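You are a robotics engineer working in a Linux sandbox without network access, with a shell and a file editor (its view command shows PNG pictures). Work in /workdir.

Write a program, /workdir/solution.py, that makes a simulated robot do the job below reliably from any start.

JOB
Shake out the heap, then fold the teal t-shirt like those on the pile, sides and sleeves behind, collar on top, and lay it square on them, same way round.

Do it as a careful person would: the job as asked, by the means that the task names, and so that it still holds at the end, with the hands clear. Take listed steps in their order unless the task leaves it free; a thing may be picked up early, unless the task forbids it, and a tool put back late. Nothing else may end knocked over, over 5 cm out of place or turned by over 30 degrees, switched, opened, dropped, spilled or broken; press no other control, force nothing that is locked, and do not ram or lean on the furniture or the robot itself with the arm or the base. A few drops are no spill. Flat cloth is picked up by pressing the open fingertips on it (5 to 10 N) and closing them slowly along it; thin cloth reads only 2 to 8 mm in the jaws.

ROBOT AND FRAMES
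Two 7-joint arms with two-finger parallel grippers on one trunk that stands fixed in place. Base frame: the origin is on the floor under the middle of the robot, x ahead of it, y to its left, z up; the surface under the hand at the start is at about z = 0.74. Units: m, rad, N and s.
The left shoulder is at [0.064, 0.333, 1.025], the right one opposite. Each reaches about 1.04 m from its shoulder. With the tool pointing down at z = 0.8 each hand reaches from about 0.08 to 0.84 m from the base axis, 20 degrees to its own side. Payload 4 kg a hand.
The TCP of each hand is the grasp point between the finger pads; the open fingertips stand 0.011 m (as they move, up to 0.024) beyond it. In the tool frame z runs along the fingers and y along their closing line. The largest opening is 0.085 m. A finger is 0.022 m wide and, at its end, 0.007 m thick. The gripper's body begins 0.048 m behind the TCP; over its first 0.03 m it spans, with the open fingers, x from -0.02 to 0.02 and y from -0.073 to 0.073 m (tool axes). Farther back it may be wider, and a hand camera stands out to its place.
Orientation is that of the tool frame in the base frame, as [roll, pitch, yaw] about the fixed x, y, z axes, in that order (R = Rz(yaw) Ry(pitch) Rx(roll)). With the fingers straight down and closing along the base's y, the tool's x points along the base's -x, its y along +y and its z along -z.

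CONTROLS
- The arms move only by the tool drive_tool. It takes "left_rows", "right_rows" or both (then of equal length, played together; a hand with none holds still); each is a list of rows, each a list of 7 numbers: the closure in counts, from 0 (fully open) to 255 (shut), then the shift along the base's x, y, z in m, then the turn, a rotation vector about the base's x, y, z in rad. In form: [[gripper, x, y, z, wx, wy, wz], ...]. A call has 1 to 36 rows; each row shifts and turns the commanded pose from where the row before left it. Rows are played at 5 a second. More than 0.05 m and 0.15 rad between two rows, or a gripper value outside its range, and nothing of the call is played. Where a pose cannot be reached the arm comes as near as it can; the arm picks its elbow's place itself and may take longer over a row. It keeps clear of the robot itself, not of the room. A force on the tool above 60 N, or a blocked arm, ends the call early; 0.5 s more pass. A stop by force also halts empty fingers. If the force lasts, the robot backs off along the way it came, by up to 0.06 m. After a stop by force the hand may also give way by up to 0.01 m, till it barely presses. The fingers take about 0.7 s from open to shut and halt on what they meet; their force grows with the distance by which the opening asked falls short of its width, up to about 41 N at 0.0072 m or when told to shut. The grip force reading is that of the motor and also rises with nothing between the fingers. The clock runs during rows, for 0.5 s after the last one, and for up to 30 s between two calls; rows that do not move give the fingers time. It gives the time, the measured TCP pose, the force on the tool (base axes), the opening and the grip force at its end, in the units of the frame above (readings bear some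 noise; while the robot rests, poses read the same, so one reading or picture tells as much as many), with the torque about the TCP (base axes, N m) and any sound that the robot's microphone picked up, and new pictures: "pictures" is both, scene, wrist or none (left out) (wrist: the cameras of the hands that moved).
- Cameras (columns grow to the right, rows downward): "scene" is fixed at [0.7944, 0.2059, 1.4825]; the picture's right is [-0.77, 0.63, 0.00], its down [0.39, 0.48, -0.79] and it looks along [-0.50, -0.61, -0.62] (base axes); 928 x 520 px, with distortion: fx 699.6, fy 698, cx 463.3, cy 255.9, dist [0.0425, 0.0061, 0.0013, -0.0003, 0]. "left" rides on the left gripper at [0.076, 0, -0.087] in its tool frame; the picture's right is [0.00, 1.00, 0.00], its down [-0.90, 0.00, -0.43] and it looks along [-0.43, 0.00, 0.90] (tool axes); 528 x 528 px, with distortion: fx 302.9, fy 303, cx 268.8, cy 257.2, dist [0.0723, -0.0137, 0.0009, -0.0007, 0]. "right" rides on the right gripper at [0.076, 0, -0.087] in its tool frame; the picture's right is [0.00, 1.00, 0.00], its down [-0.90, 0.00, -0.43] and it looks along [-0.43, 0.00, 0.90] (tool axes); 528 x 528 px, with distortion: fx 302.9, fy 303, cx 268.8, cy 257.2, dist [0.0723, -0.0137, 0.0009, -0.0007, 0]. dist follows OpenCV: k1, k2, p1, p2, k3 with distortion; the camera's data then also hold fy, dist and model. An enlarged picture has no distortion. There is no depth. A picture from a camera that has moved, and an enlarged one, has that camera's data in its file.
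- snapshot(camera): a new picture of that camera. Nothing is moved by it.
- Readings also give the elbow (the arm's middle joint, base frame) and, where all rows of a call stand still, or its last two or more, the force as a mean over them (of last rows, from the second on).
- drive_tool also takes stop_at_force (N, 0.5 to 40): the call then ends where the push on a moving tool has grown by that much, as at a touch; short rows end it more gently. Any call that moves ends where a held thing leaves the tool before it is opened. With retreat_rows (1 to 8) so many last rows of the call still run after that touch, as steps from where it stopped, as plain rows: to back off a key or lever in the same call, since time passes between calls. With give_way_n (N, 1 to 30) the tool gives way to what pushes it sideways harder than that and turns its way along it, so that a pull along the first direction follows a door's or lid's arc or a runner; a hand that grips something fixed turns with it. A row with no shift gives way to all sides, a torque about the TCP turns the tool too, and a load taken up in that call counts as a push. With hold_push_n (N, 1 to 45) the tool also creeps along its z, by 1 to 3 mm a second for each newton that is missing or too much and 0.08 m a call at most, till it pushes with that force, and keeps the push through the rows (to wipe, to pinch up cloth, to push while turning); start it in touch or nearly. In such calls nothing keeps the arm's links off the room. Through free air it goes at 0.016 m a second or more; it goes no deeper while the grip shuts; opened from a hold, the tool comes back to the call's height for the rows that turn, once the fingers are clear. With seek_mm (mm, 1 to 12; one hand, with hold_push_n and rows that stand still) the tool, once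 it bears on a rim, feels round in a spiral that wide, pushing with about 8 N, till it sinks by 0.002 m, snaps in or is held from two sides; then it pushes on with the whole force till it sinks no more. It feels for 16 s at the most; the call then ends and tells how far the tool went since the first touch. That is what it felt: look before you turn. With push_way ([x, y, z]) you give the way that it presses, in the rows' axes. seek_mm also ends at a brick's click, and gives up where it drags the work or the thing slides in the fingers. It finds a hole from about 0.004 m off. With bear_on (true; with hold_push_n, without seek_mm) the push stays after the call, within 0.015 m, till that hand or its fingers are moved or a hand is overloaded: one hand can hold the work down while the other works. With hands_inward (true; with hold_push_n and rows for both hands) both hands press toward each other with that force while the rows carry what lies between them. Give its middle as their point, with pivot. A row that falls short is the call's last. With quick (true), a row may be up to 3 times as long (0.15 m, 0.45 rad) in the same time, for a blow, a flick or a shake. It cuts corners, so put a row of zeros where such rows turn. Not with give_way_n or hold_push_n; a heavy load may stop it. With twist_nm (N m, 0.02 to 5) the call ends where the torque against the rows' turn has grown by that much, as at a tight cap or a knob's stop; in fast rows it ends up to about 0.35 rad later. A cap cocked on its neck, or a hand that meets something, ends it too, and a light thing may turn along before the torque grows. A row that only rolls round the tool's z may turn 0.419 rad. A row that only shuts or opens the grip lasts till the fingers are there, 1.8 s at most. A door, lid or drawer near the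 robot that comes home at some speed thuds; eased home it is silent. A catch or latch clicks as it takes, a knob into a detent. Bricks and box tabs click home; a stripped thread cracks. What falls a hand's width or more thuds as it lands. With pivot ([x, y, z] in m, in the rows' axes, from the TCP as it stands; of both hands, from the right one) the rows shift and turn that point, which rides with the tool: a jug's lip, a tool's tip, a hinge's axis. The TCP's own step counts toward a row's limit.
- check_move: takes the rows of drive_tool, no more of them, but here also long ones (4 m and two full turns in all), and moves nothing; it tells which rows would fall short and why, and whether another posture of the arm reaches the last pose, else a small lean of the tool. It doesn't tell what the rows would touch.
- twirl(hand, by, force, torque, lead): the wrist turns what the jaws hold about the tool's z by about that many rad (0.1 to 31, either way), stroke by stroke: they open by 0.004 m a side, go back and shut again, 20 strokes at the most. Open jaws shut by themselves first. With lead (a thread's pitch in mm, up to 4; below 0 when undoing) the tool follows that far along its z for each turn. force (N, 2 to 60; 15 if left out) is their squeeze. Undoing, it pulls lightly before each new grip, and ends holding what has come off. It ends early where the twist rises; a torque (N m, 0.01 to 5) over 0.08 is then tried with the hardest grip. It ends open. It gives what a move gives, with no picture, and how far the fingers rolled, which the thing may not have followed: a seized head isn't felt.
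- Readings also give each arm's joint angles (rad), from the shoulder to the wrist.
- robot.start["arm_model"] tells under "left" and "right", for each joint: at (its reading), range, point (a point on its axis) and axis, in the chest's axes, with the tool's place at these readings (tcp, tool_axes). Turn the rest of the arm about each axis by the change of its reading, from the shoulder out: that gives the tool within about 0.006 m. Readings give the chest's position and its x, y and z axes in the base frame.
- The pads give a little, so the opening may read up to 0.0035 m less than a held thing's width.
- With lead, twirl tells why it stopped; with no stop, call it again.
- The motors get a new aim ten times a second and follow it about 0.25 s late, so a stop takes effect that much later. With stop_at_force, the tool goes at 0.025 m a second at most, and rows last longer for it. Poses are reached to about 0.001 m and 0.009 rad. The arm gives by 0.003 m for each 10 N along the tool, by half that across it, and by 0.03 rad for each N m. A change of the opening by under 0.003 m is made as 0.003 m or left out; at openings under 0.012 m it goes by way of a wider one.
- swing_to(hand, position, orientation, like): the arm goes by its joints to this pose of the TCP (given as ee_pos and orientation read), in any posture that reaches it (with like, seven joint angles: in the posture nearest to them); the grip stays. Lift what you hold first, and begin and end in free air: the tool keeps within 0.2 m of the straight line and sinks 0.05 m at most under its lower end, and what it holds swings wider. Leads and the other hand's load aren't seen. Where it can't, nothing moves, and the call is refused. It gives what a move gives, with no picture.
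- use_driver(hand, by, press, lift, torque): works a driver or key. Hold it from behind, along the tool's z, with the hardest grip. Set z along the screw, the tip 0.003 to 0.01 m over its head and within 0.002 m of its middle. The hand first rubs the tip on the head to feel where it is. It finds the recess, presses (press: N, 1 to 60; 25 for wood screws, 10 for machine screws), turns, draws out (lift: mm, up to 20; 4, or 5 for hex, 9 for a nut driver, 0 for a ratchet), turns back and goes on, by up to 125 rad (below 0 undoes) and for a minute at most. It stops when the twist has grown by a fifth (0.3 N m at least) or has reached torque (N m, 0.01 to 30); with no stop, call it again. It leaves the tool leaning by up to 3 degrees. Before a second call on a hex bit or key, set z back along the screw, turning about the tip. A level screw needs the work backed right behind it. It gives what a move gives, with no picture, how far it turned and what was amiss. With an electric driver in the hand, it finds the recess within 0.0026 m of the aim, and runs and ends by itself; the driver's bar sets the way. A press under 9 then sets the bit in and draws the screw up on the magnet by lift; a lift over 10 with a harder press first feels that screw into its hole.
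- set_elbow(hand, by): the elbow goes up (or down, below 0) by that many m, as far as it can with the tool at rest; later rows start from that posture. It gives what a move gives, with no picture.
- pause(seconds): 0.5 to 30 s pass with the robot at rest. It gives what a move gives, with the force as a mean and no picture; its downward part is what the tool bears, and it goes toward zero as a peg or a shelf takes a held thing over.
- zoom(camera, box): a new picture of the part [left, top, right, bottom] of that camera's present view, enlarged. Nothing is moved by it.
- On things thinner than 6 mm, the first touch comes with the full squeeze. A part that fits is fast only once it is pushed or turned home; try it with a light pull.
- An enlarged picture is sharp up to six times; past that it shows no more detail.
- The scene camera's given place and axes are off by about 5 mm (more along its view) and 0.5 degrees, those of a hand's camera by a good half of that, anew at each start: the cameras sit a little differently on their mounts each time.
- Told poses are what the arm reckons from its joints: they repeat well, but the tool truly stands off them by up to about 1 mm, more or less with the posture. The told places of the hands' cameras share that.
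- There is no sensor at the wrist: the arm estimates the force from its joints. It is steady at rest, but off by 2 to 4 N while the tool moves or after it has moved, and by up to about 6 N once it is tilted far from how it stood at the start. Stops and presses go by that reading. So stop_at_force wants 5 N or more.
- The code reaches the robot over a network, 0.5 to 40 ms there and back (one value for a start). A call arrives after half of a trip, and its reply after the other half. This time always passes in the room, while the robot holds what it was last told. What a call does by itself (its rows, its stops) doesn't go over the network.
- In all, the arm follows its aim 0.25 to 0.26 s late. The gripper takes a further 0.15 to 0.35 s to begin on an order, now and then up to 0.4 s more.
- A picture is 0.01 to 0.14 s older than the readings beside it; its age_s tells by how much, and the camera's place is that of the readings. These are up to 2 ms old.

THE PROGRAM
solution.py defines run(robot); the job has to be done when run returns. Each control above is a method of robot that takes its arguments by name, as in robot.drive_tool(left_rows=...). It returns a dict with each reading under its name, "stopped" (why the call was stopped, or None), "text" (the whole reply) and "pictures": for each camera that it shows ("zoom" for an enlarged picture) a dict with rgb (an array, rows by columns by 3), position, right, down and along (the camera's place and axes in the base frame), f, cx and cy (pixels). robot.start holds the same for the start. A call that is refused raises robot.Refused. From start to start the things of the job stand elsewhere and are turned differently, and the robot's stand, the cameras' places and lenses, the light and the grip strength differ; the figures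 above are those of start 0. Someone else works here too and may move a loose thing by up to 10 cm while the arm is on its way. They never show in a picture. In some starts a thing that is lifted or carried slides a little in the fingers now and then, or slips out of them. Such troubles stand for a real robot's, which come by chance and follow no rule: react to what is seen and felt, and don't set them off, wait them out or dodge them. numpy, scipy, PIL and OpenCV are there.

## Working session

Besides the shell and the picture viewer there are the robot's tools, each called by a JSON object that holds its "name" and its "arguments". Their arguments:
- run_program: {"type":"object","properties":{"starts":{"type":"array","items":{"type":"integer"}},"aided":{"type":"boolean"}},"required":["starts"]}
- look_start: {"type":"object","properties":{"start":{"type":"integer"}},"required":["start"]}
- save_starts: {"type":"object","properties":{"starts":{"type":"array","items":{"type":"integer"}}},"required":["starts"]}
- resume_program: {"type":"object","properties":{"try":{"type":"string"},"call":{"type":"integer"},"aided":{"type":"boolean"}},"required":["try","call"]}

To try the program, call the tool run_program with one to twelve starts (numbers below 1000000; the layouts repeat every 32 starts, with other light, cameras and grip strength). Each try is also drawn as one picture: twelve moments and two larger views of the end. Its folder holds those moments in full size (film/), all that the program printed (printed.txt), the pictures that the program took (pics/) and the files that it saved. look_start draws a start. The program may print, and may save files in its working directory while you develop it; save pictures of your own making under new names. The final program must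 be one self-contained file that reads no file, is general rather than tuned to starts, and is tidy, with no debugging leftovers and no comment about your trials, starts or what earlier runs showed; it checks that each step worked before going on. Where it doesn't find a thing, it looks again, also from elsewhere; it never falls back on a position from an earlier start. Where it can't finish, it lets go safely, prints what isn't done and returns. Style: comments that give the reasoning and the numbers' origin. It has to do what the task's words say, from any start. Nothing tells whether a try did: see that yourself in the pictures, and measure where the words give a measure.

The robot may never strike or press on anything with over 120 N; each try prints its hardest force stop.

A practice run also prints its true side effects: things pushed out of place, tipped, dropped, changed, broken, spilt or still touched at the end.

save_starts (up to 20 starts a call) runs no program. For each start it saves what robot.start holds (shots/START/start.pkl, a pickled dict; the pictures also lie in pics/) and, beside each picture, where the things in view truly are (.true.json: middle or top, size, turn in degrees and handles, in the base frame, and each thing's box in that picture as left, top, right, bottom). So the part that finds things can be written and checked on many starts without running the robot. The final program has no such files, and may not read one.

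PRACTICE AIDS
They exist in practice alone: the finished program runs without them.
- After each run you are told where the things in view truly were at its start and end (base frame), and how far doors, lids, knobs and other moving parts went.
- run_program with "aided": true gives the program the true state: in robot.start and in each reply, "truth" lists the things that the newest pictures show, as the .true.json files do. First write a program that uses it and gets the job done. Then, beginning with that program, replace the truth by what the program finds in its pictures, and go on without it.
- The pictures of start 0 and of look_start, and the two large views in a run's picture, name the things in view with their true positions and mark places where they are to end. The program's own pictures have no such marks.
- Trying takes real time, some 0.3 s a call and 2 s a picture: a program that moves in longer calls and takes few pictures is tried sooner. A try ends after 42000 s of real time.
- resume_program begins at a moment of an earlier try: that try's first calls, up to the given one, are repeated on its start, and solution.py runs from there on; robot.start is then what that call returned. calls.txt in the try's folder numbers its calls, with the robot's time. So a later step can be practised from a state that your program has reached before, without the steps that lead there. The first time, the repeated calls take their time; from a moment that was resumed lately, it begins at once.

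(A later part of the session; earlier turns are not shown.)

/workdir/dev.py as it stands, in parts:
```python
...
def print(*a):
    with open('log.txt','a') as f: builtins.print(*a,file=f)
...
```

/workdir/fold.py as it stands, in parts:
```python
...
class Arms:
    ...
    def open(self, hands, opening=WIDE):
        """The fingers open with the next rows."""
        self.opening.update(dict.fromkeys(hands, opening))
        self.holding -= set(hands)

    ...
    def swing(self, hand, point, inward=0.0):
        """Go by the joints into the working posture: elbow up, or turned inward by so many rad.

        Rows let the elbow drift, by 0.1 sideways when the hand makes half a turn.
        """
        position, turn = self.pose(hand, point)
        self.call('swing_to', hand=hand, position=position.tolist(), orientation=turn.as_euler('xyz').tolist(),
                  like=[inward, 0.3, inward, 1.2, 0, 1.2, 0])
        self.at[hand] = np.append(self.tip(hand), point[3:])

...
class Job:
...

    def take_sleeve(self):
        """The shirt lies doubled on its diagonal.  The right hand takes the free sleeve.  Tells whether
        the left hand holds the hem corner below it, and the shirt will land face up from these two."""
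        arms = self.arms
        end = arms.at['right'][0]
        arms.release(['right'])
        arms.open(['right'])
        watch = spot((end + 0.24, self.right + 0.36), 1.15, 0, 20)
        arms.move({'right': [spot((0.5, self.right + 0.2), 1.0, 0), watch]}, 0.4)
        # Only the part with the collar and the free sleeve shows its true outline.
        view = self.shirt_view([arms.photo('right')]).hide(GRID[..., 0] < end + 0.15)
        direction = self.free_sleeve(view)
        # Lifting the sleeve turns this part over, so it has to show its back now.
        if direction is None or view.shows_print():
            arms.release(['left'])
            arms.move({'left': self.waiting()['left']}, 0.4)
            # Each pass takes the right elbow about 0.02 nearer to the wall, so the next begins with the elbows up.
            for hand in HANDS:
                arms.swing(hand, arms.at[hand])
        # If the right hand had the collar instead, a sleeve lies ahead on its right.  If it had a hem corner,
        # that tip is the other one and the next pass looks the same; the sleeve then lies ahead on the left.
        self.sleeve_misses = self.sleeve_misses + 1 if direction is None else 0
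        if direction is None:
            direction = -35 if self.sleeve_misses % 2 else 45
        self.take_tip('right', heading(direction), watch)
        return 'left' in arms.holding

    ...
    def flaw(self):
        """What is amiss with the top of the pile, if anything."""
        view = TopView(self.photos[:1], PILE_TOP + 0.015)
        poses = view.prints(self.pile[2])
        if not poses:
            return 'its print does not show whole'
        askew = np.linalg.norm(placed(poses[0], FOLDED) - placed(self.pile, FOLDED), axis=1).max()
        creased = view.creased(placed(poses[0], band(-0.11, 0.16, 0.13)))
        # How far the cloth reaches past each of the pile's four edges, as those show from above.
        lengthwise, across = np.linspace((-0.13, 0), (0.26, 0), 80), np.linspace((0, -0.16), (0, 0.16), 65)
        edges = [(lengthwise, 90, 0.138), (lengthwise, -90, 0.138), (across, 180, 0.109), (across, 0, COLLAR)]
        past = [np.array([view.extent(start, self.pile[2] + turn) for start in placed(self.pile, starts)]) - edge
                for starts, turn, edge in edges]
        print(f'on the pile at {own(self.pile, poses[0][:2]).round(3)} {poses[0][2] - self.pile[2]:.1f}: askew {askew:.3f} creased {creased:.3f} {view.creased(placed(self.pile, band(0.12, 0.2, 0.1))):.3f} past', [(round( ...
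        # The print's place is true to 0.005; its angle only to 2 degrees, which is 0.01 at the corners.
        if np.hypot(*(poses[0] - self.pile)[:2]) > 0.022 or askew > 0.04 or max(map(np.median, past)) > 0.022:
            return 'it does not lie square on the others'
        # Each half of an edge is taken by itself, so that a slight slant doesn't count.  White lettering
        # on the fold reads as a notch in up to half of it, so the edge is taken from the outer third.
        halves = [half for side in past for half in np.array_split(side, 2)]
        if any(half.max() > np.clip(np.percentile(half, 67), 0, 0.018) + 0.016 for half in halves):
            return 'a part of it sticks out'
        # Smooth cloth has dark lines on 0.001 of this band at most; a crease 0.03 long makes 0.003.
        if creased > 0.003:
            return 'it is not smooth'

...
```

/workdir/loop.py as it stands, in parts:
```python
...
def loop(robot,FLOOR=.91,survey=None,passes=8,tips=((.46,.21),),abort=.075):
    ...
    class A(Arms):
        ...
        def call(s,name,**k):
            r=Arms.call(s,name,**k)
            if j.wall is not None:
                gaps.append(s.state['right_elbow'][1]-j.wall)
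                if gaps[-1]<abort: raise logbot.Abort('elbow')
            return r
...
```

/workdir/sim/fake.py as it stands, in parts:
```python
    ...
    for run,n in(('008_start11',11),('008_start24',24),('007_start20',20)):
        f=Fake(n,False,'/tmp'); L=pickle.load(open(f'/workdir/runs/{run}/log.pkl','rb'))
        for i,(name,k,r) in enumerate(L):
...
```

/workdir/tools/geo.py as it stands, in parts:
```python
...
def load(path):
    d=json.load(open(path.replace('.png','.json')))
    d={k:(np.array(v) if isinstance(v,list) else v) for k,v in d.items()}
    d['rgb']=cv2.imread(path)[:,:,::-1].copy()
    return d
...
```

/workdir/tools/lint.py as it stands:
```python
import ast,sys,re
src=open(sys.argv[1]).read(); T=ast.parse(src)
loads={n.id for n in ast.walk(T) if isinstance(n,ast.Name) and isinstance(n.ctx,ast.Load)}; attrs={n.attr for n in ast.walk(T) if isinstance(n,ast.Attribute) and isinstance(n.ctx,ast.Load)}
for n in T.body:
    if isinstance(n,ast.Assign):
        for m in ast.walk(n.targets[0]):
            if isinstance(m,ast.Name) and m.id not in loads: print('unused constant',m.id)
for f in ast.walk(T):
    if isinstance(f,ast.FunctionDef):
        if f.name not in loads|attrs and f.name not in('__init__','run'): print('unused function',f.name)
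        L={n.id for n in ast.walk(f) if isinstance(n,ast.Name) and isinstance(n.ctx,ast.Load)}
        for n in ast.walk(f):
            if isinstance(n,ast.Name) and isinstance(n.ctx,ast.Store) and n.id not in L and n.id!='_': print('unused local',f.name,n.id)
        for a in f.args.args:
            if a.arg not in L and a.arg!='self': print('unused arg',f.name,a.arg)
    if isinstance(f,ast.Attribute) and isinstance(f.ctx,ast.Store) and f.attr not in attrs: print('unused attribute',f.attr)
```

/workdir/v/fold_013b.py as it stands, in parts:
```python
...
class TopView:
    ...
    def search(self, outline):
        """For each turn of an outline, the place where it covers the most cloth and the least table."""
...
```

View /workdir/v/g1.png

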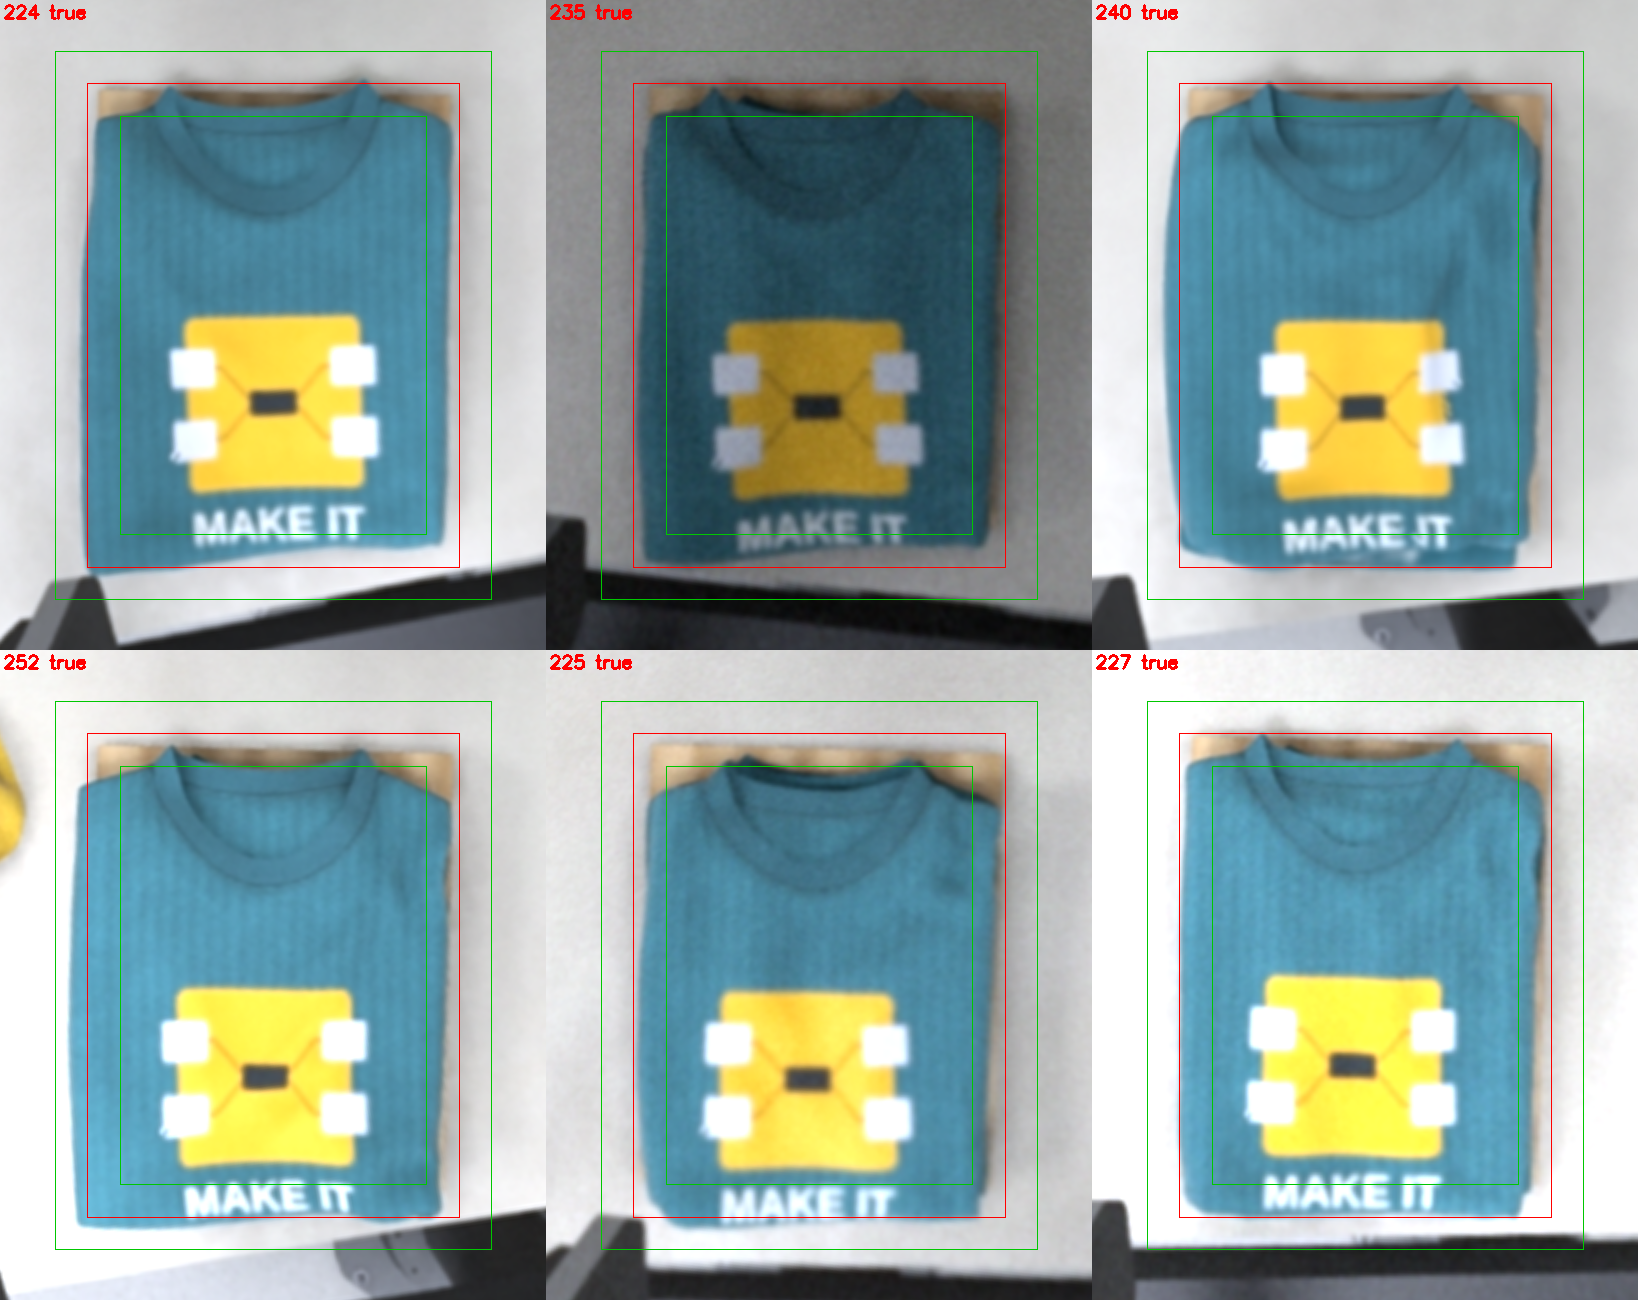

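View /workdir/v/g2.png

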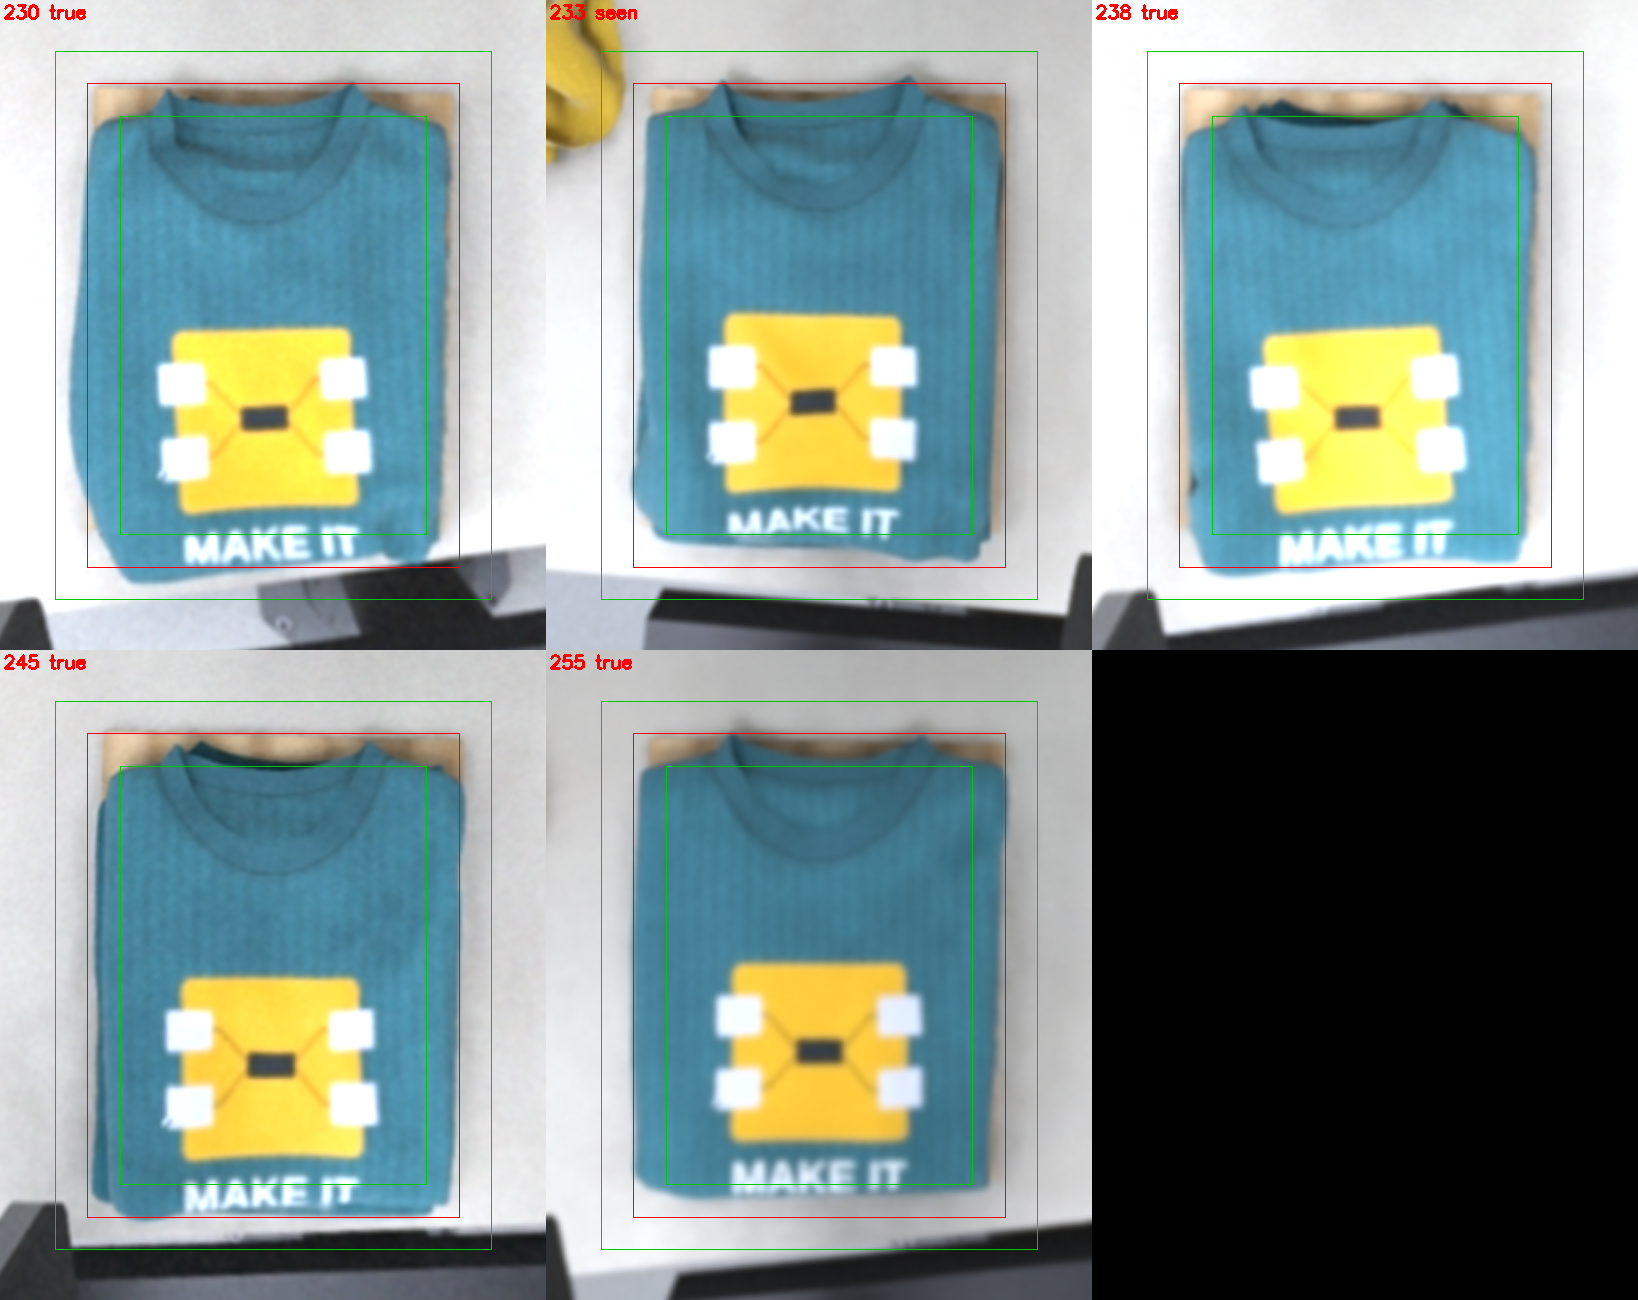

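View /workdir/v/g3.png

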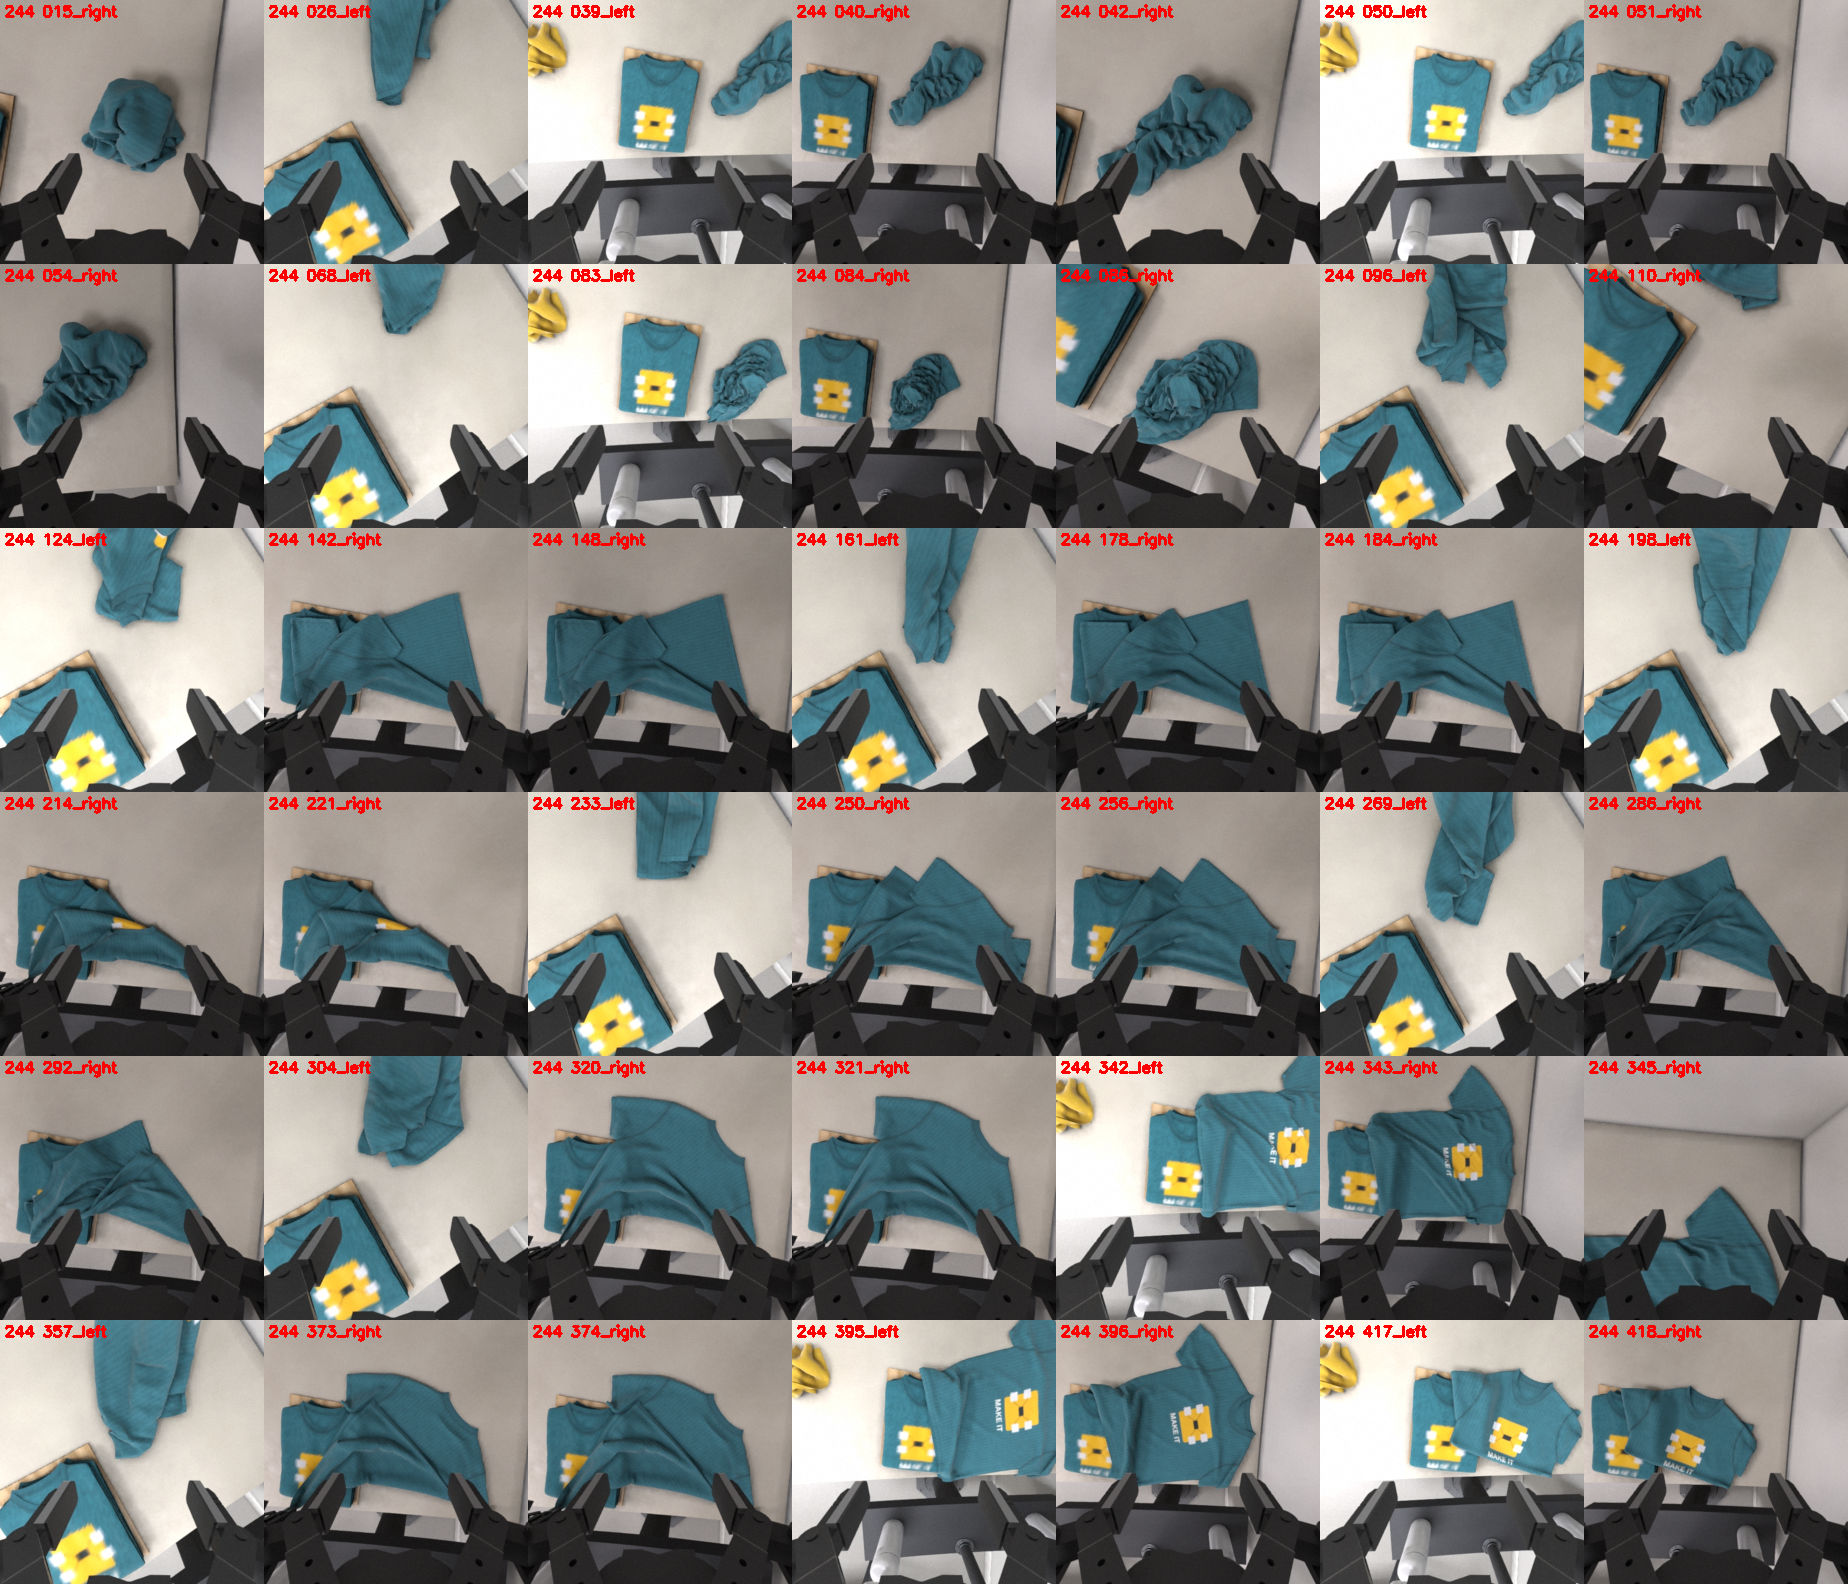

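```bash
cd /workdir; python - <<'E'
import pickle,glob,re
W=eval(re.search(r'WALL=(\[.*?\])',open('sim/fake.py').read()).group(1))
for d in sorted(glob.glob('runs/022_*')):
    n=int(d.split('start')[1]); L=pickle.load(open(d+'/log.pkl','rb'))
    g=min(r['right_elbow'][1] for _,_,r,_ in L if r and 'right_elbow' in r)-W[n%32]
    st={re.sub(r'.*: ','',r['stopped'])[:45] for _,_,r,_ in L if r and r.get('stopped')}
    print(n,f'elbow-wall {g:.3f}','resets',sum(x[0]=='swing_to' and 'take_sleeve' in x[3] for x in L)//2,'refused',sum(x[2] is None for x in L),st,L[-1][3][:40])
E
grep -B3 "^setback: no cloth\|^setback: the shirt" runs/022_start240/log.txt | cut -c1-150
sed -i 's/Smooth cloth has dark lines on 0.001 of this band at most/Smooth cloth has dark lines on 0.002 of this band at most/' fold.py; grep -v '# DEV' fold.py > solution.py; diff solution.py v/solution_022.py; python tools/lint.py solution.py; awk 'length>120' solution.py | wc -l; grep -n "^import\|^from\|DEV\|open(\"\|open('\|truth" solution.py; mkdir -p /tmp/iso; cp solution.py /tmp/iso/; cd /tmp/iso; python -c "import solution; print(solution.run)"
```

```text
224 elbow-wall 0.190 resets 2 refused 0 set() photo<take_photos<look<step
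225 elbow-wall 0.251 resets 0 refused 0 set() photo<take_photos<look<step
227 elbow-wall 0.167 resets 0 refused 0 set() photo<take_photos<look<step
230 elbow-wall 0.164 resets 0 refused 0 set() photo<take_photos<look<step
233 elbow-wall 0.167 resets 0 refused 0 set() photo<take_photos<look<step
235 elbow-wall 0.117 resets 2 refused 0 set() photo<take_photos<look<step
238 elbow-wall 0.176 resets 0 refused 0 set() photo<take_photos<look<step
240 elbow-wall 0.129 resets 0 refused 0 {'the held thing left the tool; the commanded p'} photo<take_photos<look<step
244 elbow-wall 0.123 resets 5 refused 0 {'the held thing left the tool; the commanded p'} close<pinch<pinch<fold_onto_pile<work_on
245 elbow-wall 0.186 resets 0 refused 0 set() photo<take_photos<look<step
252 elbow-wall 0.196 resets 2 refused 0 set() photo<take_photos<look<step
255 elbow-wall 0.147 resets 0 refused 0 set() photo<take_photos<look<step
    l [0.4944, 0.2774, 1.1711] w 0.0853 F [0.4, -1.9, -0.5] q [0.18, 0.1, 0.06, 1.38, -0.01, 1.4, 0.41] e [0.11, 0.33, 1.44]
    r [0.6274, -0.1023, 0.9665] w 0.0 F [0.5, 1.4, 0.0] q [0.32, 0.66, -0.11, 1.19, 0.07, 1.12, -0.04] e [0.31, -0.25, 1.36]
    T [[0.669, -0.298, 0.742], [0.671, -0.088, 0.751], [0.775, -0.325, 0.753], [0.766, -0.366, 0.767]] [0.932, -0.371, 0.781] 0.22 0.868
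setback: no cloth in the right hand
--
    T [[0.804, -0.338, 0.742], [0.841, -0.307, 0.748], [0.896, -0.423, 0.897], [0.775, -0.404, 1.004]] [0.836, -0.366, 1.157] 0.08 1.28
#47 snapshot[0] photo<take_tip<take_tip<trail<shake_out t=None wall=2647(+5) stop=None
    T [[0.804, -0.338, 0.742], [0.841, -0.307, 0.748], [0.895, -0.422, 0.897], [0.775, -0.404, 1.004]] [0.836, -0.366, 1.157] 0.08 1.28
setback: the shirt is not in view
994c994
<         # Smooth cloth has dark lines on 0.002 of this band at most; a crease 0.03 long makes 0.003.
---
>         # Smooth cloth has dark lines on 0.001 of this band at most; a crease 0.03 long makes 0.003.
0
20:import time
22:import cv2
23:import numpy as np
24:from scipy.optimize import least_squares
25:from scipy.spatial.transform import Rotation
<function run at 0x7f0970040720>
```

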